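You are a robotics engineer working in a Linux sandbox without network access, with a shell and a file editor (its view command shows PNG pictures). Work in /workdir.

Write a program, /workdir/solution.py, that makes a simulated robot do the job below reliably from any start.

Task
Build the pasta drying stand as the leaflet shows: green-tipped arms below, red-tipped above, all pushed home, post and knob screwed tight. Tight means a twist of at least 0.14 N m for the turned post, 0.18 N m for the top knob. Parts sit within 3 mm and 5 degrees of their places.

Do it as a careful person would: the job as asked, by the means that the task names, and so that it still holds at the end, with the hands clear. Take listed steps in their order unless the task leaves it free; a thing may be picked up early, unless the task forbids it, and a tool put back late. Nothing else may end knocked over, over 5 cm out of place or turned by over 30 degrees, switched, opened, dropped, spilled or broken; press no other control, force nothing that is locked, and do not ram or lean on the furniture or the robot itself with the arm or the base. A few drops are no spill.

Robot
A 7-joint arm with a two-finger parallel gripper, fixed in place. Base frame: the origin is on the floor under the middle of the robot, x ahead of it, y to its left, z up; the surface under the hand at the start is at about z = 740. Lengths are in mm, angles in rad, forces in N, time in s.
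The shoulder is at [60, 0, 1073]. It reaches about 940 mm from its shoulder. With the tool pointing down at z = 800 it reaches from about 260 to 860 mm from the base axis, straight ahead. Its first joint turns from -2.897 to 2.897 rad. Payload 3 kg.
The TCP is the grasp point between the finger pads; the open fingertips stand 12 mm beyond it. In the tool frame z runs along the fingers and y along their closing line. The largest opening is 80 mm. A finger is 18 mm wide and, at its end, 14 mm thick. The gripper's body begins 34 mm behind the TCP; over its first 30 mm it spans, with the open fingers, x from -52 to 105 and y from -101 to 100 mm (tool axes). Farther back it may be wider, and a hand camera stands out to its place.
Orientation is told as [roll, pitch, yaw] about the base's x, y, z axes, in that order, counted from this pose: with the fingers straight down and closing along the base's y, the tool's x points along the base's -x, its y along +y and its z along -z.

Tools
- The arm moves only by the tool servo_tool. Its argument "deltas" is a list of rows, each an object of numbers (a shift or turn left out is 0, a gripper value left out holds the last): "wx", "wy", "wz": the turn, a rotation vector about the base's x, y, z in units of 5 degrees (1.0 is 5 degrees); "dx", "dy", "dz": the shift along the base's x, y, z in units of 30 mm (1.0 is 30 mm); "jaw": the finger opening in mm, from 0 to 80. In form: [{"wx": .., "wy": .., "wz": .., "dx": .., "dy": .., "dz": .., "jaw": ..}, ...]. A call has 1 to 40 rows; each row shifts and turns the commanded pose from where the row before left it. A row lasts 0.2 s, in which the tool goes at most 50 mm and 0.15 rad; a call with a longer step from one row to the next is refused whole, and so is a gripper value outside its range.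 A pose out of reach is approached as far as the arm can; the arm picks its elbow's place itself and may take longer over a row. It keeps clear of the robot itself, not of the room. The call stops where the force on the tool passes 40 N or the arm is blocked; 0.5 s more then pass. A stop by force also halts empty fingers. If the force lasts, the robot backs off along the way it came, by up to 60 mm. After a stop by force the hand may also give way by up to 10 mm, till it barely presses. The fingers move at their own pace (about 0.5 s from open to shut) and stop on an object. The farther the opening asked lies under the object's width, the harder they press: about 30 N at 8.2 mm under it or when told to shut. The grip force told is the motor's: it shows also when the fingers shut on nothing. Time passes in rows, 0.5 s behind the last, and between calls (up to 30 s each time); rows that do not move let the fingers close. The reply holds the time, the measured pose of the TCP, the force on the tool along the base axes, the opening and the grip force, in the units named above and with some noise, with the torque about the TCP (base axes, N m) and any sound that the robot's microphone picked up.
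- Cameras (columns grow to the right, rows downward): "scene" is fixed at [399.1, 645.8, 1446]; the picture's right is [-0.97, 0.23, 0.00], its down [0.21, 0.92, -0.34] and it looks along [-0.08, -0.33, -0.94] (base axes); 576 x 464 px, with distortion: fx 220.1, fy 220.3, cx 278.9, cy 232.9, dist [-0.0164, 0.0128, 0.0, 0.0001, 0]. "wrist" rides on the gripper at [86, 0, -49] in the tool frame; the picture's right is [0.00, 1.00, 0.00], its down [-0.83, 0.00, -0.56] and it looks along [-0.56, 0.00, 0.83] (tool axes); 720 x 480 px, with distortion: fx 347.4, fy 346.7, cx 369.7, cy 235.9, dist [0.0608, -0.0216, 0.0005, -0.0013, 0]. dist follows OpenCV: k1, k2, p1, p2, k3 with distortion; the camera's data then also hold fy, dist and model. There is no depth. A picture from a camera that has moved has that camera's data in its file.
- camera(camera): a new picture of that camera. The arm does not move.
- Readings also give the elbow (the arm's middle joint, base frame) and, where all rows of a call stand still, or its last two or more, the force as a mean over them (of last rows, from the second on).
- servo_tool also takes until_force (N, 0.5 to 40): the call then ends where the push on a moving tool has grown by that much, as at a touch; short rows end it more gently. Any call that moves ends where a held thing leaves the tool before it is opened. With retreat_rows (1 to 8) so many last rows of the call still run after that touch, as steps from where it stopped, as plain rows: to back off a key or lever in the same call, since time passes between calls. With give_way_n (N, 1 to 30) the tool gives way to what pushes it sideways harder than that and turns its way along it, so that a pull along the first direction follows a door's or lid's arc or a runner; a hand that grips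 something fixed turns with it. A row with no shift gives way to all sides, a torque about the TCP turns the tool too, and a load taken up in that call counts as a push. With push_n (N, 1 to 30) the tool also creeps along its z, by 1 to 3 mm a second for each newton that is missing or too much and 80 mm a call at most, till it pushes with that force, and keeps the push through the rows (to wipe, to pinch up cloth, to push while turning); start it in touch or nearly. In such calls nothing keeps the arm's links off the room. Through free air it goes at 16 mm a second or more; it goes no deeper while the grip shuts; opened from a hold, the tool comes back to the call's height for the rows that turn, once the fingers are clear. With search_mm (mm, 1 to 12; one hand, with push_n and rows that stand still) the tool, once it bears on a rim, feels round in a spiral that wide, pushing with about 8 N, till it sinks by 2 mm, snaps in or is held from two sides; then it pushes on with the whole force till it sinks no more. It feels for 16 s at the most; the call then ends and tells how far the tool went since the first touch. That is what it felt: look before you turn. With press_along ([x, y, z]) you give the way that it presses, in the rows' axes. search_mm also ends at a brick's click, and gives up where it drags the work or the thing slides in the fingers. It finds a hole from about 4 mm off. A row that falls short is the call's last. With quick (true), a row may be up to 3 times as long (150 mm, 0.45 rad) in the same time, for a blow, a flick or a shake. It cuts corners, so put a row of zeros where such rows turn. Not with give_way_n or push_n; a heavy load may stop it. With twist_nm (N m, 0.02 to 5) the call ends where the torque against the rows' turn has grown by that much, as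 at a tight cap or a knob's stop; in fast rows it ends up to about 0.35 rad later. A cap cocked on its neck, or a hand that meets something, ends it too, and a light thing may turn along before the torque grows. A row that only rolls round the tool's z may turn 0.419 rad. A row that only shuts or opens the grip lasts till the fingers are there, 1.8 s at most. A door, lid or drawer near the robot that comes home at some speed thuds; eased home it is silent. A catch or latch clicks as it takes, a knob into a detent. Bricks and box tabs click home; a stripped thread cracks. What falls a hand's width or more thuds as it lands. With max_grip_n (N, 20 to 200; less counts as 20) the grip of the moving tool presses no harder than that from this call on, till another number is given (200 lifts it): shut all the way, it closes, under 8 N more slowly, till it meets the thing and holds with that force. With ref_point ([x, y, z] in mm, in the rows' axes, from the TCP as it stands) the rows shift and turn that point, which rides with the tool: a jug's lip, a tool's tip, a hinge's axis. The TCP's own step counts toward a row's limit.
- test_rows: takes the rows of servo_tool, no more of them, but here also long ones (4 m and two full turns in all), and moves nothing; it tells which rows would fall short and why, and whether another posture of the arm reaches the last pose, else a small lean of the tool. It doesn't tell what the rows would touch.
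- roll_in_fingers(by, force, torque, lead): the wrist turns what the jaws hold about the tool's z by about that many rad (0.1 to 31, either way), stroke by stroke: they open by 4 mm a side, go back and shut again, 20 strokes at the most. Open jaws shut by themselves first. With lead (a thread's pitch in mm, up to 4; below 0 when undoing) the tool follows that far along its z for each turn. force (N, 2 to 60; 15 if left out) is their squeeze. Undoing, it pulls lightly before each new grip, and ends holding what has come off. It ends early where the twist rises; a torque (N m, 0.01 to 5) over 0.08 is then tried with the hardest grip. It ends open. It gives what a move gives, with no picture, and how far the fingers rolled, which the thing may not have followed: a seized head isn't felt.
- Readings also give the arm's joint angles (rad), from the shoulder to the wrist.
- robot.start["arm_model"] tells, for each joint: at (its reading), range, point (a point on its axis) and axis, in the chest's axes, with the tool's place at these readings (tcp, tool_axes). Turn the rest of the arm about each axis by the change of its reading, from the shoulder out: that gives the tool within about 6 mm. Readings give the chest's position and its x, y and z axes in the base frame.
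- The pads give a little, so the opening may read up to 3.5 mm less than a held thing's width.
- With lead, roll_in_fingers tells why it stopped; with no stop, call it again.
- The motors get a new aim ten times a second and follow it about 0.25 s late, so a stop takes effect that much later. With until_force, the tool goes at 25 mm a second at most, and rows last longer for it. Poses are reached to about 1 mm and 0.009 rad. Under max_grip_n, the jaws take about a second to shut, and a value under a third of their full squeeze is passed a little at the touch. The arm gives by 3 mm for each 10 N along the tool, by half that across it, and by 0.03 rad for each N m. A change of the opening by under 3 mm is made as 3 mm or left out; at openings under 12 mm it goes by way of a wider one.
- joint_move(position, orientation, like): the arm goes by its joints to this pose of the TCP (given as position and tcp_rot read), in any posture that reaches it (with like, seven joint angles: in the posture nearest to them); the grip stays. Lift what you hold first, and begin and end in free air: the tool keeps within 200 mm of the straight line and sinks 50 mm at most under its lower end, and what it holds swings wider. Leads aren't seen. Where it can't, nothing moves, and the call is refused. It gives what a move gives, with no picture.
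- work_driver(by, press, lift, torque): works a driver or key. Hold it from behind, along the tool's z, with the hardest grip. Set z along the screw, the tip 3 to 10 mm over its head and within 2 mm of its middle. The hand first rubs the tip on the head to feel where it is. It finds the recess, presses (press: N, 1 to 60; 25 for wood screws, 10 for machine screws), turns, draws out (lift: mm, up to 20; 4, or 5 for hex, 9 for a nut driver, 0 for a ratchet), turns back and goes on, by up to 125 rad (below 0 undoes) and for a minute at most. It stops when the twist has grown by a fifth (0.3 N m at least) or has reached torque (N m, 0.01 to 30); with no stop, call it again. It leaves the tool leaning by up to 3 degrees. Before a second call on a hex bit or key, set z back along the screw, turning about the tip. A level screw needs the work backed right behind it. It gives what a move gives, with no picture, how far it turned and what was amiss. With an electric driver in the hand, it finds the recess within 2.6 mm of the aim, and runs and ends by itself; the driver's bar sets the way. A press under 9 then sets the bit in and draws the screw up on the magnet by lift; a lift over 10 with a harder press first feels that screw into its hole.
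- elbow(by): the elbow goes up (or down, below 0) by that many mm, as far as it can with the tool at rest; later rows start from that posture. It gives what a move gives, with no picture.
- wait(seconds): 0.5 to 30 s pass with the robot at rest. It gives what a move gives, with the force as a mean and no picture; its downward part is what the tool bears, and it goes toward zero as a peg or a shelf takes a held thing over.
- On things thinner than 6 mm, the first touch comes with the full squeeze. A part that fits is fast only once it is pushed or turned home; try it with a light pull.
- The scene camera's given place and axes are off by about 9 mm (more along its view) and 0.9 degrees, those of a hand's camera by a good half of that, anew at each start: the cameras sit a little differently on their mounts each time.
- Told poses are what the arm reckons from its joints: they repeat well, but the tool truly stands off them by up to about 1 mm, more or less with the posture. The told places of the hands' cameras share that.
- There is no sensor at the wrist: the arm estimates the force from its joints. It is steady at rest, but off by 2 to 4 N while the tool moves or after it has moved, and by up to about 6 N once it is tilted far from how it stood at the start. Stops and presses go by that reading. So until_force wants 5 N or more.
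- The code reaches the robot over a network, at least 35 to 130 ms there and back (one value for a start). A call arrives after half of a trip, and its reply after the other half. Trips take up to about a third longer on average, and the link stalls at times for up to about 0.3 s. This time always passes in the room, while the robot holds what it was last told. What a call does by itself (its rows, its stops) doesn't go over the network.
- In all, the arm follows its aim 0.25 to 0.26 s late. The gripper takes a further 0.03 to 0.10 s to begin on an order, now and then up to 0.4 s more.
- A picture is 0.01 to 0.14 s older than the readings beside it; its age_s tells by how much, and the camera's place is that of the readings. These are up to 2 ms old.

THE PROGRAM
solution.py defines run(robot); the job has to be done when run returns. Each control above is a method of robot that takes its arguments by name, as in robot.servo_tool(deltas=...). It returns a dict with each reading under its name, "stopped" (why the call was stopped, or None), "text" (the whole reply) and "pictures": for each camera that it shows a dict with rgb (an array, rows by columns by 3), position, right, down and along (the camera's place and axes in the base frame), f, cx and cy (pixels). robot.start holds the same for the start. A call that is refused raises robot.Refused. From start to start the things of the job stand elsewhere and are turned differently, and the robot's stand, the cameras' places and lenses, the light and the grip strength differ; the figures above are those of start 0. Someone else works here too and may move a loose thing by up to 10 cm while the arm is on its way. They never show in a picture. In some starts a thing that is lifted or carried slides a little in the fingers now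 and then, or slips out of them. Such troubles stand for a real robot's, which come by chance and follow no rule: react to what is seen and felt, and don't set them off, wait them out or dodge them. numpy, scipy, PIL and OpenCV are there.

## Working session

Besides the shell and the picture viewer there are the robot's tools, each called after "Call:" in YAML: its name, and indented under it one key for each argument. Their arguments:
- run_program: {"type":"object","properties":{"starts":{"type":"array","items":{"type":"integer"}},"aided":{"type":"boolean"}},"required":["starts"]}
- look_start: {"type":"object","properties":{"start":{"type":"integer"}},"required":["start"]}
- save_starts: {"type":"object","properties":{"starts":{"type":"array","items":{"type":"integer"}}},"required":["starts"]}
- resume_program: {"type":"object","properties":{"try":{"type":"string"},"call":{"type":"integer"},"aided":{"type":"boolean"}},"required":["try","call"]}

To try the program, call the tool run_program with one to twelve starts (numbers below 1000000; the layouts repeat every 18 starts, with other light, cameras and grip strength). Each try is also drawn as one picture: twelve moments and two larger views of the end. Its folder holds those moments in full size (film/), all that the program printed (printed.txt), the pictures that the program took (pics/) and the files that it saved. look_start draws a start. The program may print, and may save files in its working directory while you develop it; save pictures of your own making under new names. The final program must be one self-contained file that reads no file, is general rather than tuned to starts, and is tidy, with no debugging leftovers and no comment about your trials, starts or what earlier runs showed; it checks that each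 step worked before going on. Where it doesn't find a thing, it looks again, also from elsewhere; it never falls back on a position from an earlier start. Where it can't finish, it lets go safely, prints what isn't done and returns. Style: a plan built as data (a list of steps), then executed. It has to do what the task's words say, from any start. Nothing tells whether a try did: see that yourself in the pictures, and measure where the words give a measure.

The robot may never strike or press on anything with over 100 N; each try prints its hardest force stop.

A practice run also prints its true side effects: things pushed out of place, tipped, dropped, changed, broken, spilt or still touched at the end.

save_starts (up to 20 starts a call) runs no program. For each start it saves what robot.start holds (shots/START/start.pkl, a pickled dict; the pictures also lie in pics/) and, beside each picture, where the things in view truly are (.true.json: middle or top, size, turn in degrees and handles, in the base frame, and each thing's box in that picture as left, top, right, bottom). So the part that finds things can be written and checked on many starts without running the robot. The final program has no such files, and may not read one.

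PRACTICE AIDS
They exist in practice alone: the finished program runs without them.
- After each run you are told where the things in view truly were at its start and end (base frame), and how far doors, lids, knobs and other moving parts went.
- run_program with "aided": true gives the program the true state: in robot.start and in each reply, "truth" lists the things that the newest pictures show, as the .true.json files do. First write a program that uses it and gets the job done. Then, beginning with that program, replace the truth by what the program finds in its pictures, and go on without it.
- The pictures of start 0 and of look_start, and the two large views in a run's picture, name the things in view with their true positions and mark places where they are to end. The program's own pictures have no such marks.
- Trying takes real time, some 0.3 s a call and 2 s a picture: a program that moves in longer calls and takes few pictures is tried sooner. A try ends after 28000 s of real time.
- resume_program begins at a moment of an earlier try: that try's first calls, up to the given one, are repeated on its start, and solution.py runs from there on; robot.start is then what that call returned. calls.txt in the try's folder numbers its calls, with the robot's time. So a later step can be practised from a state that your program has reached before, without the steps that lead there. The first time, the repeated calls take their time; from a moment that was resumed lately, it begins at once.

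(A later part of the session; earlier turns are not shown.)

```bash
cd /workdir && cat src/d_motion.py; cat dev/build.sh dev/hooks.py dev/gather.py dev/env.py dev/t_find.py dev/t_cal.py
```

```text
# ------------------------------------------------------------------- kinematics and clearance

HAND_DOWN = np.diag([-1.0, 1.0, -1.0])
FAR_REACH = 680.0       # how far out the hand goes while it is high up


def balls(radius, xs, ys, zs):
    return grid(xs, ys, zs, [radius])


HAND_BALLS = np.vstack([balls(16, (-36, -12, 12, 30), np.linspace(-85, 85, 8), (-50, -85)),
                        balls(20, (58, 87), (-8, 8), (-54,)),
                        balls(25, (-60, 60), (0,), (-125,)),
                        balls(48, (0,), (0,), (-125, -165, -207, -245))])


def finger_balls(gap):
    return np.vstack([balls(7, (-3, 3), (-gap / 2 - 7, gap / 2 + 7), (5, -5)),
                      balls(11, (0,), (-gap / 2 - 13, gap / 2 + 13), (-22,))])


def part_balls(thing):
    rows = [(*apply(thing.place, Z * z), piece.high[1]) for piece in thing.part.pieces
            for z in np.linspace(piece.low[2], piece.high[2], 2 + int((piece.high[2] - piece.low[2]) / 15))]
    return np.array(rows)


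class Kinematics:
    """The arm's own model, worked out for many postures at once."""

    def __init__(self, start):
        model = start["arm_model"]
        chest_x, _, chest_z = start["chest axes"]
        chest = frame(start["chest position"], chest_x, chest_z)
        self.rest = np.array(model["at"])
        self.low, self.high = np.transpose(model["range"])
        self.points = apply(chest, model["point"])
        self.axes = unit(np.array(model["axis"]) @ chest[:3, :3].T)
        self.tool = chest @ frame(model["tcp"], model["tool_axes"][0], model["tool_axes"][2])
        self.shoulder = self.points[0]

    def outward(self, point):
        """The level line from the shoulder to a point."""
        return (point - self.shoulder) * (1, 1, 0)

    def forward(self, joints):
        """The tool's poses, and a point and the axis of each joint."""
        motion = np.tile(np.eye(4), (len(joints), 1, 1))
        points, axes = [], []
        for point, line, change in zip(self.points, self.axes, (joints - self.rest).T):
            points.append(motion[:, :3, :3] @ point + motion[:, :3, 3])
            axes.append(motion[:, :3, :3] @ line)
            step = np.tile(np.eye(4), (len(joints), 1, 1))
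            step[:, :3, :3] = Rotation.from_rotvec(np.outer(change, line)).as_matrix()
            step[:, :3, 3] = point - step[:, :3, :3] @ point
            motion = motion @ step
        return motion @ self.tool, np.stack(points, axis=1), np.stack(axes, axis=1)

    def solve(self, goals, seeds, margin=0.2):
        """The postures near the seeds that reach the goals, and whether each does."""
        goals, low, high = np.array(goals), self.low + margin, self.high - margin
        joints = np.clip(seeds, low, high)
        reached, busy = np.zeros(len(joints), bool), np.arange(len(joints))
        for _ in range(60):
            tools, points, axes = self.forward(joints[busy])
            turn = Rotation.from_matrix(goals[busy, :3, :3] @ tools[:, :3, :3].transpose(0, 2, 1)).as_rotvec()
            error = np.hstack([(goals[busy, :3, 3] - tools[:, :3, 3]) / 300, turn])
            reached[busy] = norm(error, axis=1) < 1e-3
            jacobian = np.concatenate([np.cross(axes, tools[:, None, :3, 3] - points) / 300, axes], axis=2)
            ease = np.tile([1, 1, 0.5, 1, 1, 1, 1], (len(busy), 1))
            for _ in range(2):
                eased = jacobian * ease[..., None]
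                square = eased.transpose(0, 2, 1) @ eased + 1e-3 * np.eye(6)
                step = ease * (eased @ np.linalg.solve(square, error[..., None]))[..., 0]
                ease = ease * ~np.where(step < 0, joints[busy] <= low, joints[busy] >= high)
            step *= 0.4 / np.maximum(np.abs(step).max(axis=1, keepdims=True), 0.4)
            joints[busy] = np.clip(joints[busy] + step, low, high)
            busy = busy[~reached[busy]]
            if not len(busy):
                break
        return joints, reached

    def seeds(self, goal):
        """Postures to solve from: with the elbow up and to either side, or with the wrist bent."""
        out = bearing(self.outward(origin(goal)))
        if axis(goal)[2] > -0.5:
            side = np.sign(np.cross(heading(out), axis(goal))[2])
            return [[out - 0.4 * side, 0.5, 0, 2, -side * twist, 1.5, roll]
                    for twist in (-1.3, 1.3) for roll in (-2.4, -0.8, 0.8)]
        roll = wrap(out - bearing(-axis(goal, 0)) + 0.8) - 0.8
        return [[out - swivel, 0.5, swivel, 2, 0, 1, roll] for swivel in (0, -1.2, 1.2)]

    def awkwardness(self, joints):
        """Grows as the elbow leaves the top of its circle and as joints near their ends."""
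        _, points, _ = self.forward(joints)
        side = unit(np.cross(points[:, 4] - self.shoulder, Z))
        swing = np.abs(((points[:, 3] - self.shoulder) * side).sum(axis=1))
        slack = np.minimum(joints - self.low, self.high - joints)
        stretch = np.maximum(1.0 - joints[:, 3], 0)
        return swing / 60 + 8 * np.maximum(0.5 - slack, 0).sum(axis=1) + 25 * stretch ** 2 + np.abs(joints[:, 2]) / 2

    def clearance(self, joints, tool_balls, obstacles):
        """For each posture, the least distance from the arm to the obstacles and to the table."""
        tools, points, axes = self.forward(joints)
        elbow, wrist = points[:, 3], points[:, 4]
        links = [(wrist + axes[:, 5] * 85, 47), (wrist + axes[:, 5] * 85 - axes[:, 4] * 70, 45),
                 ((wrist + tools[:, :3, 3] - tools[:, :3, 2] * 207) / 2, 52), (wrist, 57)]
        links += [(wrist + (elbow - wrist) * share, 65) for share in (0.25, 0.5, 0.75, 1.0)]
        on_tool = tool_balls[:, :3] @ tools[:, :3, :3].transpose(0, 2, 1) + tools[:, None, :3, 3]
        centres = np.concatenate([on_tool, np.stack([centre for centre, _ in links], axis=1)], axis=1)
        radii = np.r_[tool_balls[:, 3], [radius for _, radius in links]]
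        over_table = (centres[..., 2] - TABLE_Z - radii).min(axis=1)
        apart = np.full(len(joints), 100.0)
        for thing in obstacles:
            apart = np.minimum(apart, (thing.distance(centres) - radii).min(axis=1))
        return apart, over_table


# ------------------------------------------------------------------------------------ the hand

class Hand:
    """The robot's controls in terms of poses; keeps track of the aim and of what is held."""

    def __init__(self, robot):
        self.robot = robot
        self.kinematics = Kinematics(robot.start)
        self.held = None        # a Thing, placed in the tool's frame
        self.note(robot.start)
        self.aim = self.place

    def note(self, reply):
        self.reply = reply
        self.place = pose(reply["position"])
        self.place[:3, :3] = Rotation.from_euler("xyz", reply["tcp_rot"]).as_matrix() @ HAND_DOWN
        self.joints = np.array(reply["joint angles"])
        self.force = np.array(reply["wrist_force"])
        self.gap = reply["finger_gap"]
        if reply["stopped"]:
            self.aim = self.place

    def check_hold(self):
        if self.held and self.gap < self.held.part.width * 0.6 - 2:
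            name, self.held = self.held.part.name, None
            raise Setback(f"the {name} slipped out of the fingers")

    def follow(self, aims, step=40.0, swing=0.14, jaw=None, **options):
        """Moves the tool through the poses.  Tells whether it got there without a stop."""
        rows = []
        for aim in aims:
            shift, turn = difference(self.aim, aim)
            count = int(np.ceil(max(norm(shift) / step, norm(turn) / swing, 1)))
            values = np.r_[shift / 30, turn / (5 * DEG)] / count
            row = dict(zip(("dx", "dy", "dz", "wx", "wy", "wz"), values.tolist()))
            rows += [row if jaw is None else dict(row, jaw=float(jaw))] * count
            self.aim = aim
        for first in range(0, len(rows), 40):
            self.note(self.robot.servo_tool(deltas=rows[first:first + 40], **options))
            self.check_hold()
            if self.reply["stopped"]:
                return False
        return True

    def go(self, aim, **options):
        """A straight move on which nothing should be met."""
        if not self.follow([aim], **options):
            raise Setback(f"a move was stopped: {self.reply['stopped']}")

    def shift(self, by, **options):
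        self.go(pose(by) @ self.aim, **options)

    def feel(self, by, force=8):
        """A slow move that ends at a touch.  Tells whether there was one."""
        return not self.follow([pose(by) @ self.aim], step=4, until_force=force)

    def settle(self, goal, point=(0, 0, 0)):
        """Goes to a pose and trims the aim till a point of the tool reads right."""
        self.go(goal, step=20)
        for _ in range(5):
            error = apply(goal, point) - apply(self.place, point)
            if norm(error) < 0.45:
                break
            self.shift(error * 0.7)

    def set_jaw(self, opening):
        self.follow([self.aim], jaw=opening)

    def release(self, opening):
        self.held = None
        self.set_jaw(opening)

    def swing_to(self, joints):
        """A move by the joints, which also fixes the elbow's place."""
        goal = self.kinematics.forward(joints[None])[0][0]
        with warnings.catch_warnings():
            warnings.simplefilter("ignore")     # Euler angles are not unique for a level hand
            angles = Rotation.from_matrix(goal[:3, :3] @ HAND_DOWN).as_euler("xyz")
        self.aim = goal
        self.note(self.robot.joint_move(position=origin(goal).tolist(), orientation=angles.tolist(),
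                                        like=joints.tolist()))
        self.check_hold()
        if self.reply["stopped"]:
            raise Setback(f"a move was stopped: {self.reply['stopped']}")

    def roll(self, **options):
        """Screws down what is between the fingers.  Tells how far they rolled and why they stopped."""
        self.note(self.robot.roll_in_fingers(**options))
        self.aim = self.place
        rolled = re.search(r"fingers rolled: (-?[\d.]+)", self.reply["text"])
        return float(rolled[1]) if rolled else 0.0, self.reply["stopped"]

    def body(self, gap=None, held=None):
        """The hand as balls in the tool's frame."""
        return np.vstack([HAND_BALLS, finger_balls(self.gap if gap is None else gap)]
                         + ([part_balls(held)] if held else []))

    def choose(self, options, obstacles, body, room=20.0):
        """The best of the options, each a cost and a run of tool poses that ends at the work.

        Gives its index and the posture for its first pose."""
        kinematics = self.kinematics
        trials = [(index, seed) for index, (_, run) in enumerate(options) for seed in kinematics.seeds(run[-1])]
        indices, joints = np.array([index for index, _ in trials]), np.array([seed for _, seed in trials])
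        strain, apart = np.zeros(len(trials)), np.full(len(trials), np.inf)
        for stage in reversed(range(len(options[0][1]))):
            joints, reached = kinematics.solve([options[index][1][stage] for index in indices], joints)
            indices, joints, strain, apart = (values[reached] for values in (indices, joints, strain, apart))
            if not len(indices):
                raise Setback("the place is out of reach")
            distance, over_table = kinematics.clearance(joints, body, obstacles)
            apart = np.minimum(apart, np.where(over_table < 1, -1, distance))
            strain = np.maximum(strain, kinematics.awkwardness(joints))
        crowding = 20 * np.maximum(1 - apart / room, 0) ** 2 + np.where(apart < 1, 1000, 0)
        way = np.abs(joints - self.joints).sum(axis=1) / 5
        best = np.argmin(np.array([options[index][0] for index in indices]) + strain + crowding + way)
        if apart[best] < 1:
            raise Setback("there is no room for the hand")
        return indices[best], joints[best]

    def raised(self, joints, height):
        """The poses and postures on the way up to a height, drawing in where the reach calls for it."""
        kinematics = self.kinematics
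        start = kinematics.forward(joints[None])[0][0]
        rise, out = max(height - origin(start)[2], 0), kinematics.outward(origin(start))
        inward = unit(out) * min(max(norm(out) - FAR_REACH, 0), rise)
        run = [start] + between(start, pose(Z * rise - inward) @ start, 1 + int(rise / 25))
        postures, reached = kinematics.solve(run, np.tile(joints, (len(run), 1)), margin=0.03)
        return run[-1], postures, reached.all()

    def travel(self, joints, obstacles):
        """Goes to a posture: up as far as needed, across by the joints, and down."""
        kinematics, body = self.kinematics, self.body(held=self.held)
        routes = []
        for height in TABLE_Z + np.array([0, 130, 190, 250, 310, 370, 430]):
            (top, up, can_rise), (_, down, can_sink) = self.raised(self.joints, height), self.raised(joints, height)
            if can_rise and can_sink:
                across = np.linspace(up[-1], down[-1], 3 + int(np.abs(down[-1] - up[-1]).max() / 0.05))
                upright = np.minimum(*kinematics.clearance(np.vstack([up, down]), body, obstacles))
                ends = min(upright[0], upright[len(up)], 10)
                room = min(np.minimum(*kinematics.clearance(across, body, obstacles)).min(), 30)
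                routes.append((min(room, upright.min() - ends + 30) - height / 1000, top, across))
                if room == 30 and upright.min() >= ends:
                    break
        if not routes or max(route[0] for route in routes) < 5:
            raise Setback("there is no free way for the arm")
        _, top, across = max(routes, key=lambda route: route[0])
        if norm(origin(top) - origin(self.place)) > 5:
            self.go(top)
        for posture in self.legs(across):
            self.swing_to(posture)
        goal = kinematics.forward(joints[None])[0][0]
        if norm(origin(goal) - origin(self.aim)) > 2:
            self.go(goal)

    def legs(self, postures):
        """Splits a move by the joints till the tool keeps near a straight line on each leg."""
        path = self.kinematics.forward(postures)[0][:, :3, 3]
        stray = norm(path - np.linspace(path[0], path[-1], len(path)), axis=1).max()
        sag = min(path[0, 2], path[-1, 2]) - path[:, 2].min()
        if len(path) < 3 or (stray < 120 and sag < 25):
            return [postures[-1]]
        half = len(path) // 2
        return self.legs(postures[:half + 1]) + self.legs(postures[half:])


#!/bin/bash
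# build.sh [extra dev files]: solution.py = src + extras
cd /workdir; cat src/*.py "$@" > solution.py; python3 -m py_compile solution.py


# ---- dev hooks
import pickle as _pk, time as _tm
np.set_printoptions(precision=2, suppress=True, linewidth=200)
_LOG = open('log.txt', 'w')
def log(*a): print(*a, file=_LOG, flush=True)
def truth_things(truth):
    out = []
    for t in truth:
        n = t['name']; c = np.array(t['centre'], float); y = t['yaw'] * DEG
        if 'foot' in n: out.append(Thing(FOOT, pose([c[0], c[1], TABLE_Z])))
        elif 'hub' in n: out.append(Thing(HUB, pose(c - Z * 28, Z * y)))
        elif 'knob' in n: out.append(Thing(KNOB, pose(c - Z * 17)))
        elif 'post' in n: out.append(Thing(POST, frame(c - heading(y) * 106.5, Z, heading(y)) if t['tilt'] > 45 else pose(c - Z * 106.5)))
        elif 'tipped' in n:
            p = GREEN if 'green' in n else RED; u = heading(y + np.pi / 2); out.append(Thing(p, frame(c - u * p.length / 2, Z, u)))
        elif 'leaflet' in n:
            u = heading(y + np.pi / 2); out.append(Thing(LEAFLET, frame(np.array([c[0], c[1], TABLE_Z]) - u * 96, u, Z * np.cos(LEAFLET_LEAN) + u * np.sin(LEAFLET_LEAN))))
    return out
def run(robot):
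    h = Hand(robot); K = h.kinematics; seen = {}; shots = []
    def snap(tag):
        r = robot.camera(camera='wrist')
        for t in r['truth']: seen[(t['name'], tuple(t['centre']))] = t
        shots.append(dict(tag=tag, pic=r['pictures']['wrist'], tool=h.place, gap=h.gap, q=h.joints))
        _pk.dump((shots, list(seen.values())), open('data.pkl', 'wb'))
    def visit(tag, opts, obst):
        t0 = _tm.process_time()
        try:
            i, q = h.choose(opts, obst, h.body()); t1 = _tm.process_time(); h.travel(q, obst)
        except Setback as e: log(tag, 'SETBACK', e); return
        log(tag, i, q, 'err', difference(opts[i][1][0], h.place)[0], 'cpu %.2f %.2f' % (t1 - t0, _tm.process_time() - t1), h.reply['t']); snap(tag)
    h.go(pose(Z * (1100 - origin(h.place)[2])) @ h.aim)
    for a in (5, 45, 85):
        u = heading(a * DEG); tool = frame(K.shoulder * (1, 1, 0) + u * 470 + Z * 1180, -u, -Z * np.cos(.25) - u * np.sin(.25))
        visit('survey', [(0, [tool])], [])
    things = truth_things(seen.values()); log([t.part.name for t in things])
    foot = next(t for t in things if t.part is FOOT); c = origin(foot.place) + Z * FOOT_TOP; out = bearing(K.outward(c))
    for yaw, hgt, side in ((-100, 130, 0), (-90, 270, 110), (0, 270, -110), (10, 130, 0), (130, 270, 0), (140, 130, 0)):
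        opts = []
        for d in (0, -20, 20, -40, 40):
            u = heading(out + np.pi + (yaw + d) * DEG)
            opts.append((abs(d) / 10, [frame(c + Z * hgt + u * (0.6 * (hgt + 49) - 86) + np.cross(Z, u) * side, u, -Z)]))
        visit('foot', opts, things)
    for part in (POST, HUB, KNOB, GREEN, RED):
        t = next(t for t in things if t.part is part)
        if part in (HUB, KNOB):
            g = origin(t.place) + Z * (38 if part is HUB else 20)
            base = [(0, frame(g, apply(t.place, heading(k * np.pi / 4)) - origin(t.place), -Z)) for k in range(8)]
        else:
            g = apply(t.place, Z * (100 if part is POST else 85))
            base = [(abs(r) / 3 + abs(p), frame(g, axis(t.place), -Z) @ pose(turn=X * r * DEG) @ pose(turn=Y * p * DEG)) for r in (0, -7, 7, -14, 14) for p in (0, 6)]
        visit(part.name, [(cst, [b @ pose(-Z * 90), b @ pose(-Z * 45)]) for cst, b in base], things)
import glob, os, pickle, sys
_src=''.join(open(f).read() for f in sorted(glob.glob('/workdir/src/*.py')))
exec(compile(_src,'src','exec'))
exec(open('/workdir/dev/hooks.py').read().replace("open('log.txt', 'w')","sys.stdout"))
DATA={int(d.split('start')[1].split('/')[0]):d for d in sorted(glob.glob('/workdir/runs/02[12]_start*/data.pkl'))}
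def load(s): return pickle.load(open(DATA[s],'rb'))
def montage(ims,cols,out='/workdir/dev/m.png',sc=1):
    ims=[cv2.resize(i,None,fx=sc,fy=sc,interpolation=cv2.INTER_AREA if sc<1 else cv2.INTER_CUBIC) if sc!=1 else i for i in ims]
    h=max(i.shape[0] for i in ims); w=max(i.shape[1] for i in ims)
    ims=[np.pad(i,((0,h-i.shape[0]),(0,w-i.shape[1]),(0,0))) for i in ims]
    while len(ims)%cols: ims.append(np.zeros_like(ims[0]))
    cv2.imwrite(out,np.vstack([np.hstack(ims[i:i+cols]) for i in range(0,len(ims),cols)])[...,::-1])
exec(open('/workdir/dev/env.py').read())
import time
def mkviews(shots,eyes): return [View(s['pic'],eyes,s['tool'],[Thing(fingers(s['gap']),s['tool'])]) for s in shots]
def draw(view,things,im=None,col=(255,255,0)):
    im=view.rgb.astype(np.uint8).copy() if im is None else im
    bodies=[(t,p) for t in things+view.hand_things for p in t.part.pieces]
    for t in things:
        for p in t.part.pieces:
            P,n=view.outline(t,p,bodies)
            if len(P):
                for u in view.project(P): cv2.circle(im,tuple(int(round(x)) for x in u),0,col)
    return im
if __name__=='__main__':
  ims=[]
  for s in DATA:
    shots,truth=load(s); T=truth_things(truth); eyes=Eyes(None,None); V=mkviews(shots[:3],eyes); t0=time.time()
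    ch=Chart(V,TABLE_Z+20,np.array([60,0.]),1100); table=ch.table(); hid=[]
    print('== start',s)
    for part,n in ((LEAFLET,3),(FOOT,3),(POST,3),(HUB,3),(KNOB,3),(GREEN,6),(RED,6)):
        pat,turns,rel=LOOKS[part]; out=''
        for xy,turn,sc in ch.matches(pat,turns,table,n,{LEAFLET:100,FOOT:80,POST:80,HUB:40}.get(part,20)):
            th=Thing(part,pose([*xy,TABLE_Z],Z*turn)@rel)
            e=min([norm(th.middle-t.middle) for t in T if t.part is part]+[999]); out+=f' {sc:.2f}/{e:.0f}'
            if part is LEAFLET and not hid: hid=[th]
        print(part.name[:5],out,end=' |')
        if part is LEAFLET: ch0=ch; ch=Chart(V,TABLE_Z+20,np.array([60,0.]),1100,hid)
    print(' t=%.1f'%(time.time()-t0))
    m=ch0.maps; im=m['table'][...,None]*[0,0,120]+m['white'][...,None]*[255,255,255]+m['wood'][...,None]*[255,170,0]+m['red'][...,None]*[255,0,0]+m['green'][...,None]*[0,255,0]+m['dark'][...,None]*[120,0,120]
    im=im.clip(0,255).astype(np.uint8); cv2.polylines(im,[((table-ch.corner)/ch.CELL).astype(np.int32)],True,(0,255,255)); ims.append(im[300:860,360:840])
  montage(ims,4)
__name__='x'; exec(open('/workdir/dev/t_find.py').read())
def calib(s,zfree=0,use=slice(0,9)):
    shots,truth=load(s); T=truth_things(truth); eyes=Eyes(None,None); V=mkviews(shots,eyes)
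    foot=next(t for t in T if t.part is FOOT).moved(pose([5,-6,0]))
    for reach in (25,6):
        f=eyes.fit(V[use],[foot],foot.place,(20,20,zfree,0,0,0),reach,mount_spread=(6,6,6,.8,.8,.8)); foot=foot.moved(f.motion)
    return eyes,V,T,foot,f
def resid(eyes,views,things,hiders=()):
    return eyes.measure(views,things,things[0].place,0,hiders)
if sys.argv[1:]==['go']:
  ims=[]
  for s in DATA:
    t0=time.time(); eyes,V,T,foot,f=calib(s); tf=next(t for t in T if t.part is FOOT)
    sh,tu=difference(np.eye(4),eyes.mount)
    per=[]
    for v in V[3:9]:
        g=eyes.fit([v],[foot],foot.place,(5,5,0,0,0,0),3); r,o,c,k=resid(eyes,[v],[foot.moved(g.motion)]); per.append('%.1f,%.1f/%.2f'%(*(origin(g.motion@foot.place)-origin(foot.place))[:2],np.median(o[c>.5])))
    print(s,'err',origin(foot.place)-origin(tf.place),'mount',sh,tu/DEG,'q %.2f'%f.quality,' '.join(per),'t=%.1f'%(time.time()-t0))
    e2,_,_,f2,_=calib(s,5); print('     zfree',origin(f2.place)-origin(tf.place),difference(np.eye(4),e2.mount)[0])
    if s in (0,15):
        for v in (V[3],V[8]): ims.append(draw(v,[foot])[60:350,190:520])
  montage(ims,2,sc=2.5)
```

```bash
cd /workdir; ls; ls runs dev shots | head -120
```

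```text
__pycache__
dev
pics
runs
shots
solution.py
src
start0
dev:
build.sh
col.py
env.py
gather.py
hooks.py
k1.py
last.sh
lay.png
lay.py
lay2.py
lib0.py
lib1.py
m.png
m2.png
mont.py
sc0.png
sc1.png
t_cal.py
t_dims.py
t_dims2.py
t_find.py
t_hole.py
wr0.png
wr1.png

runs:
002_start1
003_start7
004_start1
005_start1
006_start3
007_start3
008_start3
009_start3
010_start3
011_start3
012_start3
013_start3
014_start3
015_start3
016_start3
017_start3
018_start3
020_start0
020_start2
021_start0
021_start15
021_start16
021_start17
021_start2
021_start6
021_start7
021_start8

shots:
0
1
10
11
12
13
14
15
16
17
18
19
2
20
21
22
23
24
25
26
27
28
29
3
4
5
6
7
8
9
```

```bash
cd /workdir && cat dev/lay2.py; ls shots/3 shots/3/pics; cat shots/3/pics/*scene*.true.json | head -60; cat runs/011_start3/calls.txt | cut -c1-220 | tail -70
```

```text
import json,pickle,numpy as np,cv2
ims=[]
for s in range(18):
    d=pickle.load(open(f'shots/{s}/start.pkl','rb'))
    th={}
    for c in ('scene','wrist'):
        for t in json.load(open(f'shots/{s}/pics/000_{c}.true.json'))['things']:
            th[(t['name'],tuple(t['centre']))]=t
    S=0.28; im=np.full((400,400,3),255,np.uint8)
    P=lambda p:(int(290-p[1]*S),int(330-p[0]*S))
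    cv2.circle(im,P((60,0)),4,(0,0,0),-1)
    for r in (400,600,800): cv2.circle(im,P((60,0)),int(r*S),(220,220,220),1)
    cv2.drawMarker(im,P(d['position']),(255,0,255))
    names=set()
    for k,t in th.items():
        c=np.array(t['centre'][:2]); n=t['name']; y=np.radians(t['yaw']); u=np.array([np.cos(y),np.sin(y)]); v=np.array([-u[1],u[0]]); names.add(n)
        if 'foot' in n: cv2.circle(im,P(c),int(80*S),(120,120,120),2)
        elif 'hub' in n: cv2.circle(im,P(c),int(30*S),(0,40,90),-1)
        elif 'knob' in n: cv2.circle(im,P(c),int(16*S),(0,160,255),-1)
        elif 'post' in n: cv2.line(im,P(c-106*u),P(c+40*u),(0,160,255),8); cv2.line(im,P(c),P(c+106*u),(100,100,100),2)
        elif 'tipped' in n: L=t['size'][2]/2; cv2.line(im,P(c-L*v),P(c+L*v),(0,150,0) if 'green' in n else (0,0,255),2)
        else:
            a,b=t['size'][0]/2,t['size'][1]/2
            cv2.polylines(im,[np.array([P(c+i*a*u+j*b*v) for i,j in((1,1),(1,-1),(-1,-1),(-1,1))])],True,(255,0,0),1)
            print(s,n,t['centre'],t['size'],t['yaw'],t['tilt'],t['foot_top_z'])
    cv2.putText(im,str(s),(5,20),0,0.7,(0,0,0),2); cv2.rectangle(im,(0,0),(399,399),(0,0,0)); ims.append(im)
    print(s,d['position'],d['tcp_rot'],d['joint angles'],d['chest position'],d['arm_model']['point'][0])
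cv2.imwrite('dev/lay.png',np.vstack([np.hstack(ims[i*5:i*5+5]+[np.zeros_like(ims[0])]*(5-len(ims[i*5:i*5+5]))) for i in range(4)]))
shots/3:
pics
start.pkl

shots/3/pics:
000_scene.json
000_scene.png
000_scene.true.json
000_wrist.json
000_wrist.png
000_wrist.true.json
{"time_s": 0.0, "things": [{"name": "marble foot", "centre": [236.0, 553.0, 758.0], "size": [160.0, 160.0, 36.0], "yaw": -33.0, "tilt": 0, "foot_top_z": [740.0, 776.0], "box": [290, 242, 356, 307]}, {"name": "arm hub", "centre": [479.0, 428.0, 768.0], "size": [58.0, 58.0, 56.0], "yaw": 169.0, "tilt": 0, "foot_top_z": [740.0, 796.0], "box": [196, 251, 227, 281]}, {"name": "long green-tipped arm", "centre": [121.0, 819.0, 764.0], "size": [12.0, 12.0, 170.0], "yaw": -45.0, "tilt": 90, "foot_top_z": [758.0, 770.0], "box": [433, 322, 444, 417]}, {"name": "long green-tipped arm", "centre": [151.0, 789.0, 764.0], "size": [12.0, 12.0, 170.0], "yaw": -45.0, "tilt": 90, "foot_top_z": [758.0, 770.0], "box": [410, 314, 423, 406]}, {"name": "long green-tipped arm", "centre": [181.0, 759.0, 764.0], "size": [12.0, 12.0, 170.0], "yaw": -45.0, "tilt": 90, "foot_top_z": [758.0, 770.0], "box": [387, 308, 403, 397]}, {"name": "long green-tipped arm", "centre": [211.0, 730.0, 764.0], "size": [12.0, 12.0, 170.0], "yaw": -45.0, "tilt": 90, "foot_top_z": [758.0, 770.0], "box": [366, 301, 385, 387]}, {"name": "short red-tipped arm", "centre": [588.0, 352.0, 764.0], "size": [12.0, 12.0, 130.0], "yaw": -45.0, "tilt": 90, "foot_top_z": [758.0, 770.0], "box": [144, 235, 177, 282]}, {"name": "short red-tipped arm", "centre": [618.0, 323.0, 764.0], "size": [12.0, 12.0, 130.0], "yaw": -45.0, "tilt": 90, "foot_top_z": [758.0, 770.0], "box": [129, 230, 163, 276]}, {"name": "short red-tipped arm", "centre": [648.0, 293.0, 764.0], "size": [12.0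, 12.0, 130.0], "yaw": -45.0, "tilt": 90, "foot_top_z": [758.0, 770.0], "box": [115, 225, 150, 270]}, {"name": "short red-tipped arm", "centre": [677.0, 263.0, 764.0], "size": [12.0, 12.0, 130.0], "yaw": -45.0, "tilt": 90, "foot_top_z": [758.0, 770.0], "box": [101, 220, 137, 265]}, {"name": "turned post", "centre": [416.0, 662.0, 758.0], "size": [36.0, 36.0, 213.0], "yaw": -85.0, "tilt": 90, "foot_top_z": [740.0, 776.0], "box": [250, 306, 309, 415]}, {"name": "top knob", "centre": [364.0, 365.0, 757.0], "size": [32.0, 32.0, 34.0], "yaw": 55.0, "tilt": 0, "foot_top_z": [740.0, 774.0], "box": [241, 223, 253, 236]}]}70 173.5 s servo_tool
71 173.5 s camera
72 175.3 s servo_tool
73 177.1 s servo_tool
74 177.2 s camera
75 179.3 s servo_tool
76 179.3 s camera
77 180.3 s servo_tool
78 180.4 s camera
79 251.7 s roll_in_fingers
80 309.1 s roll_in_fingers
81 309.2 s camera
82 359.4 s roll_in_fingers
83 359.5 s camera
84 361.7 s servo_tool
85 362.5 s servo_tool
86 363.2 s servo_tool
87 364.8 s servo_tool
88 366.0 s servo_tool
89 366.0 s camera
90 366.8 s servo_tool
91 366.9 s camera
92 367.7 s servo_tool
93 367.7 s camera
94 368.6 s servo_tool
95 368.8 s camera
96 369.6 s servo_tool
97 369.7 s camera
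98 370.5 s servo_tool
99 370.5 s camera
100 371.3 s servo_tool
101 371.4 s camera
102 372.2 s servo_tool
103 372.2 s camera
104 373.0 s servo_tool
105 373.2 s camera
106 374.0 s servo_tool
107 374.1 s camera
108 374.9 s servo_tool
109 374.9 s camera
110 375.7 s servo_tool
111 375.8 s camera
112 376.6 s servo_tool
113 376.7 s camera
114 377.5 s servo_tool
115 377.5 s camera
116 378.3 s servo_tool
117 378.4 s camera
118 379.2 s servo_tool
119 379.3 s camera
120 380.0 s servo_tool
121 380.1 s camera
122 381.0 s servo_tool
123 381.1 s camera
124 381.9 s servo_tool
125 382.0 s camera
126 382.8 s servo_tool
127 382.8 s camera
128 383.6 s servo_tool
129 383.7 s camera
130 384.5 s servo_tool
131 384.6 s camera
132 385.3 s servo_tool
133 385.4 s camera
134 386.3 s servo_tool
135 386.4 s camera
136 387.3 s servo_tool
137 387.3 s camera
138 388.8 s servo_tool
139 388.8 s camera
```

View /workdir/dev/lay.png

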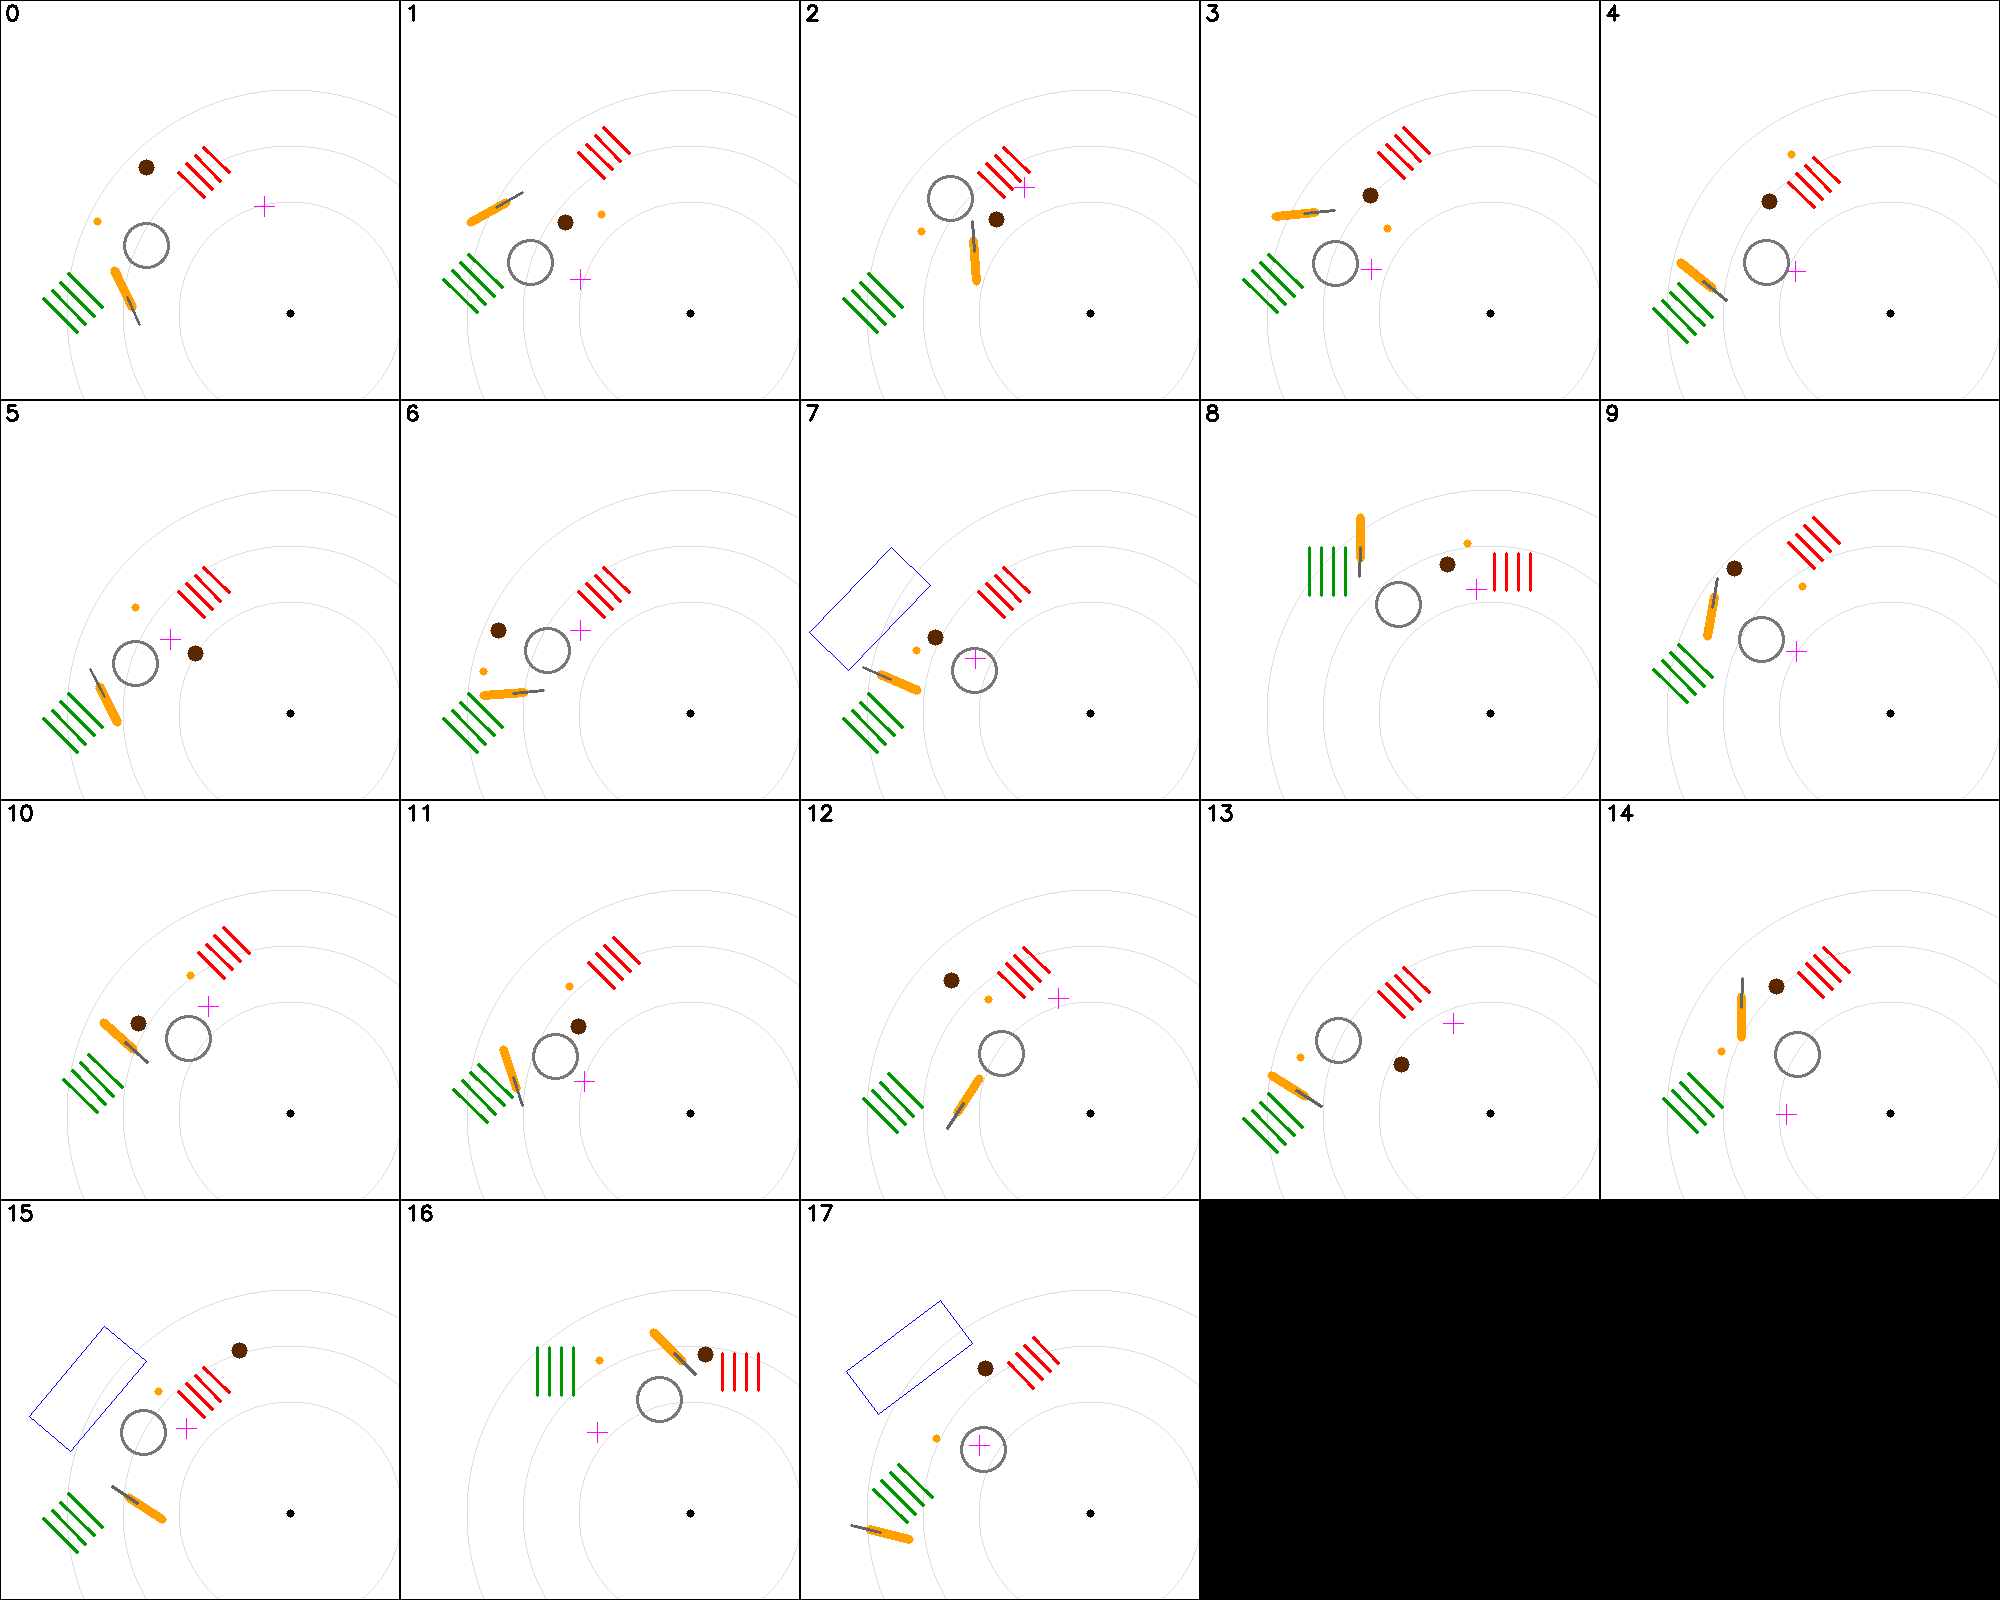

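```bash
cd /workdir && ls runs/018_start3 runs/018_start3/film; cat dev/lib1.py | head -120; cat runs/018_start3/printed.txt | tail -20
```

```text
runs/018_start3:
calls.txt
film
film.png
log.txt
pics
printed.txt
solution.py

runs/018_start3/film:
00_0s.png
01_7s.png
02_12s.png
03_17s.png
04_24s.png
05_30s.png
06_40s.png
07_46s.png
08_52s.png
09_57s.png
10_65s.png
11_69s.png
import numpy as np, cv2, json, pickle
from scipy.spatial.transform import Rotation as Rot
np.set_printoptions(precision=2,suppress=True,linewidth=200)
R0=np.diag([-1.,1.,-1.]); UP=np.array([0,0,1.])
def unit(v):
    v=np.asarray(v,float); return v/np.linalg.norm(v)
def rot_of(rpy): return Rot.from_euler('xyz',rpy).as_matrix()@R0
def rpy_of(R): return Rot.from_matrix(R@R0).as_euler('xyz')
def rv(v): return cv2.Rodrigues(np.asarray(v,float))[0]
def rz(a): return rv([0,0,a])
def logr(R): return Rot.from_matrix(R).as_rotvec()
def hd(a): return np.array([np.cos(a),np.sin(a),0.])
def down(a): return rz(a)@R0
def frame(x,z):
    z=unit(z); x=unit(np.asarray(x,float)-z*(z@x)); return np.column_stack([x,np.cross(z,x),z])
CAM_P=np.array([86.,0,-49]); 
CAM_R=np.array([[0,1,0],[-0.8272,0,-0.5619],[-0.5619,0,0.8272]]).T
def look_pose(eye,target,down):
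    a=unit(np.asarray(target,float)-eye); d=np.asarray(down,float); d=unit(d-a*(a@d)); r=np.cross(d,a)
    R=np.column_stack([r,d,a])@CAM_R.T
    R=Rot.from_matrix(R).as_matrix()
    return np.asarray(eye,float)-R@CAM_P,R
class Kin:
    def __init__(s,start):
        m=start['arm_model']; c=np.array(start['chest position'])
        s.at=np.array(m['at']); s.lo,s.hi=np.array(m['range']).T
        s.pt=np.array(m['point'])+c; s.ax=np.array([unit(a) for a in m['axis']]); s.tcp=np.array(m['tcp'])+c
        s.R=Rot.from_matrix(np.array(m['tool_axes']).T).as_matrix()
    def fk(s,q):
        R=np.eye(3); t=np.zeros(3); P=[];A=[]
        for i in range(7):
            P.append(R@s.pt[i]+t); A.append(R@s.ax[i])
            Ri=rv(s.ax[i]*(q[i]-s.at[i])); t=t+R@(s.pt[i]-Ri@s.pt[i]); R=R@Ri
        return R@s.tcp+t,R@s.R,np.array(P),np.array(A)
    def ik(s,p,R,q,iters=60,margin=0.05,rest=None):
        q=np.array(q,float)
        for it in range(iters):
            p1,R1,P,A=s.fk(q)
            e=np.r_[(p-p1)/300,cv2.Rodrigues(R@R1.T)[0].ravel()]
            if np.linalg.norm(e)<1e-3: return q
            J=np.vstack([np.cross(A,p1-P).T/300,A.T])
            w=np.ones(7)
            for _ in range(2):
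                dq=w*((J*w).T@np.linalg.solve((J*w)@(J*w).T+1e-3*np.eye(6),e))
                w=np.where(((q<=s.lo+margin)&(dq<0))|((q>=s.hi-margin)&(dq>0)),0,w)
            q=np.clip(q+dq*min(1,0.4/(np.abs(dq).max()+1e-9)),s.lo+margin,s.hi-margin)
        return None
class Arm:
    def __init__(s,robot):
        s.r=robot; s.f=open('log.txt','w'); s.note(robot.start); s.sync(); s.n=0
    def log(s,*a): print(*a,file=s.f,flush=True)
    def st(s,tag=''):
        r=s.last; extra=[l for l in r['text'].split('\n') if not l.startswith(('t:','position','tcp_rot','wrist_force','ft_torque','finger_','joint a','elbow','chest','joints allow'))]
        s.log(tag,'t',r['t'],'p',s.p,'rpy',np.round(r['tcp_rot'],3).tolist(),'F',r['wrist_force'],'T',r['ft_torque'],'gap',r['finger_gap'],r['finger_force'],'|',r['stopped'] or '',' '.join(extra))
    def note(s,r):
        s.last=r; s.p=np.array(r['position'],float); s.R=rot_of(r['tcp_rot']); s.q=np.array(r['joint angles']); s.F=np.array(r['wrist_force']); s.T=np.array(r['ft_torque'])
        return r
    def sync(s): s.cp=s.p.copy(); s.cR=s.R.copy()
    def servo(s,rows,**kw):
        r=s.note(s.r.servo_tool(deltas=rows,**kw))
        for w in rows:
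            s.cp=s.cp+30*np.array([w.get(k,0) for k in('dx','dy','dz')]); s.cR=rv(np.radians(5)*np.array([w.get(k,0) for k in('wx','wy','wz')]))@s.cR
        if r['stopped'] or 'push_n' in kw or 'give_way_n' in kw: s.sync()
        return r
    def rows(s,d,w=(0,0,0),step=45,astep=0.13,jaw=None,n=1):
        d=np.asarray(d,float); w=np.asarray(w,float)
        n=int(max(n,np.ceil(np.linalg.norm(d)/step),np.ceil(np.linalg.norm(w)/astep)))
        d=d/n/30; w=np.degrees(w)/n/5
        row={k:float(v) for k,v in zip(('dx','dy','dz','wx','wy','wz'),np.r_[d,w])}
        if jaw is not None: row['jaw']=float(jaw)
        return [dict(row) for _ in range(n)]
    def move(s,d,w=(0,0,0),step=45,astep=0.13,jaw=None,n=1,**kw):
        rows=s.rows(d,w,step,astep,jaw,n)
        for i in range(0,len(rows),40):
            r=s.servo(rows[i:i+40],**kw)
            if r['stopped']: break
        return r
    def go(s,p,R=None,**kw):
        R=s.cR if R is None else R
        return s.move(np.asarray(p,float)-s.cp,logr(R@s.cR.T),**kw)
    def fine(s,p,R=None,off=(0,0,0),tol=0.5,n=4):
        R=s.cR.copy() if R is None else R; off=np.asarray(off,float)
        s.go(p-R@off,R)
        for i in range(n):
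            e=p-(s.p+s.R@off)
            if np.linalg.norm(e)<tol: break
            s.move(e*0.7)
    def jaw(s,j,n=1,**kw): return s.servo([dict(jaw=float(j))]*n,**kw)
    def jm(s,p,R,like=None):
        kw={} if like is None else dict(like=[float(x) for x in like])
        r=s.note(s.r.joint_move(position=[float(x) for x in p],orientation=[float(x) for x in rpy_of(R)],**kw)); s.cp=np.array(p,float); s.cR=R.copy()
        if r['stopped']: s.sync()
        return r
    def pic(s,name=None,cam='wrist'):
        r=s.r.camera(camera=cam); pic=r['pictures'][cam]
        if name: pickle.dump((pic,s.p,s.R),open(name+'.pkl','wb')); cv2.imwrite(name+'.png',cv2.rotate(pic['rgb'][...,::-1],cv2.ROTATE_180) if cam=='wrist' else pic['rgb'][...,::-1])
        if 'truth' in r: s.truth=r['truth']
        return pic
    def tr(s,*names):
        for t in s.truth:
            if any(n in t['name'] for n in names): s.log('   truth',{k:v for k,v in t.items() if k not in('box','size')})
def jmd(a,K,p,R):
    rad=np.arctan2(p[1],p[0]-60); y=rpy_of(R)[2]; q7=(rad-y+0.8+np.pi)%(2*np.pi)-np.pi-0.8
    a.jm(p,R,K.ik(p,R,[rad,0.3,0,2,0,1,q7]))
def things(a,*names):
    a.pic(); return ' '.join(f"{t['name'][-8:]} {t['centre']} {t['yaw']} {t['tilt']}" for t in a.truth if any(n in t['name'] for n in names) and (t['centre'][2]>800 or 'foot' in t['name'])).replace('.0','')
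```

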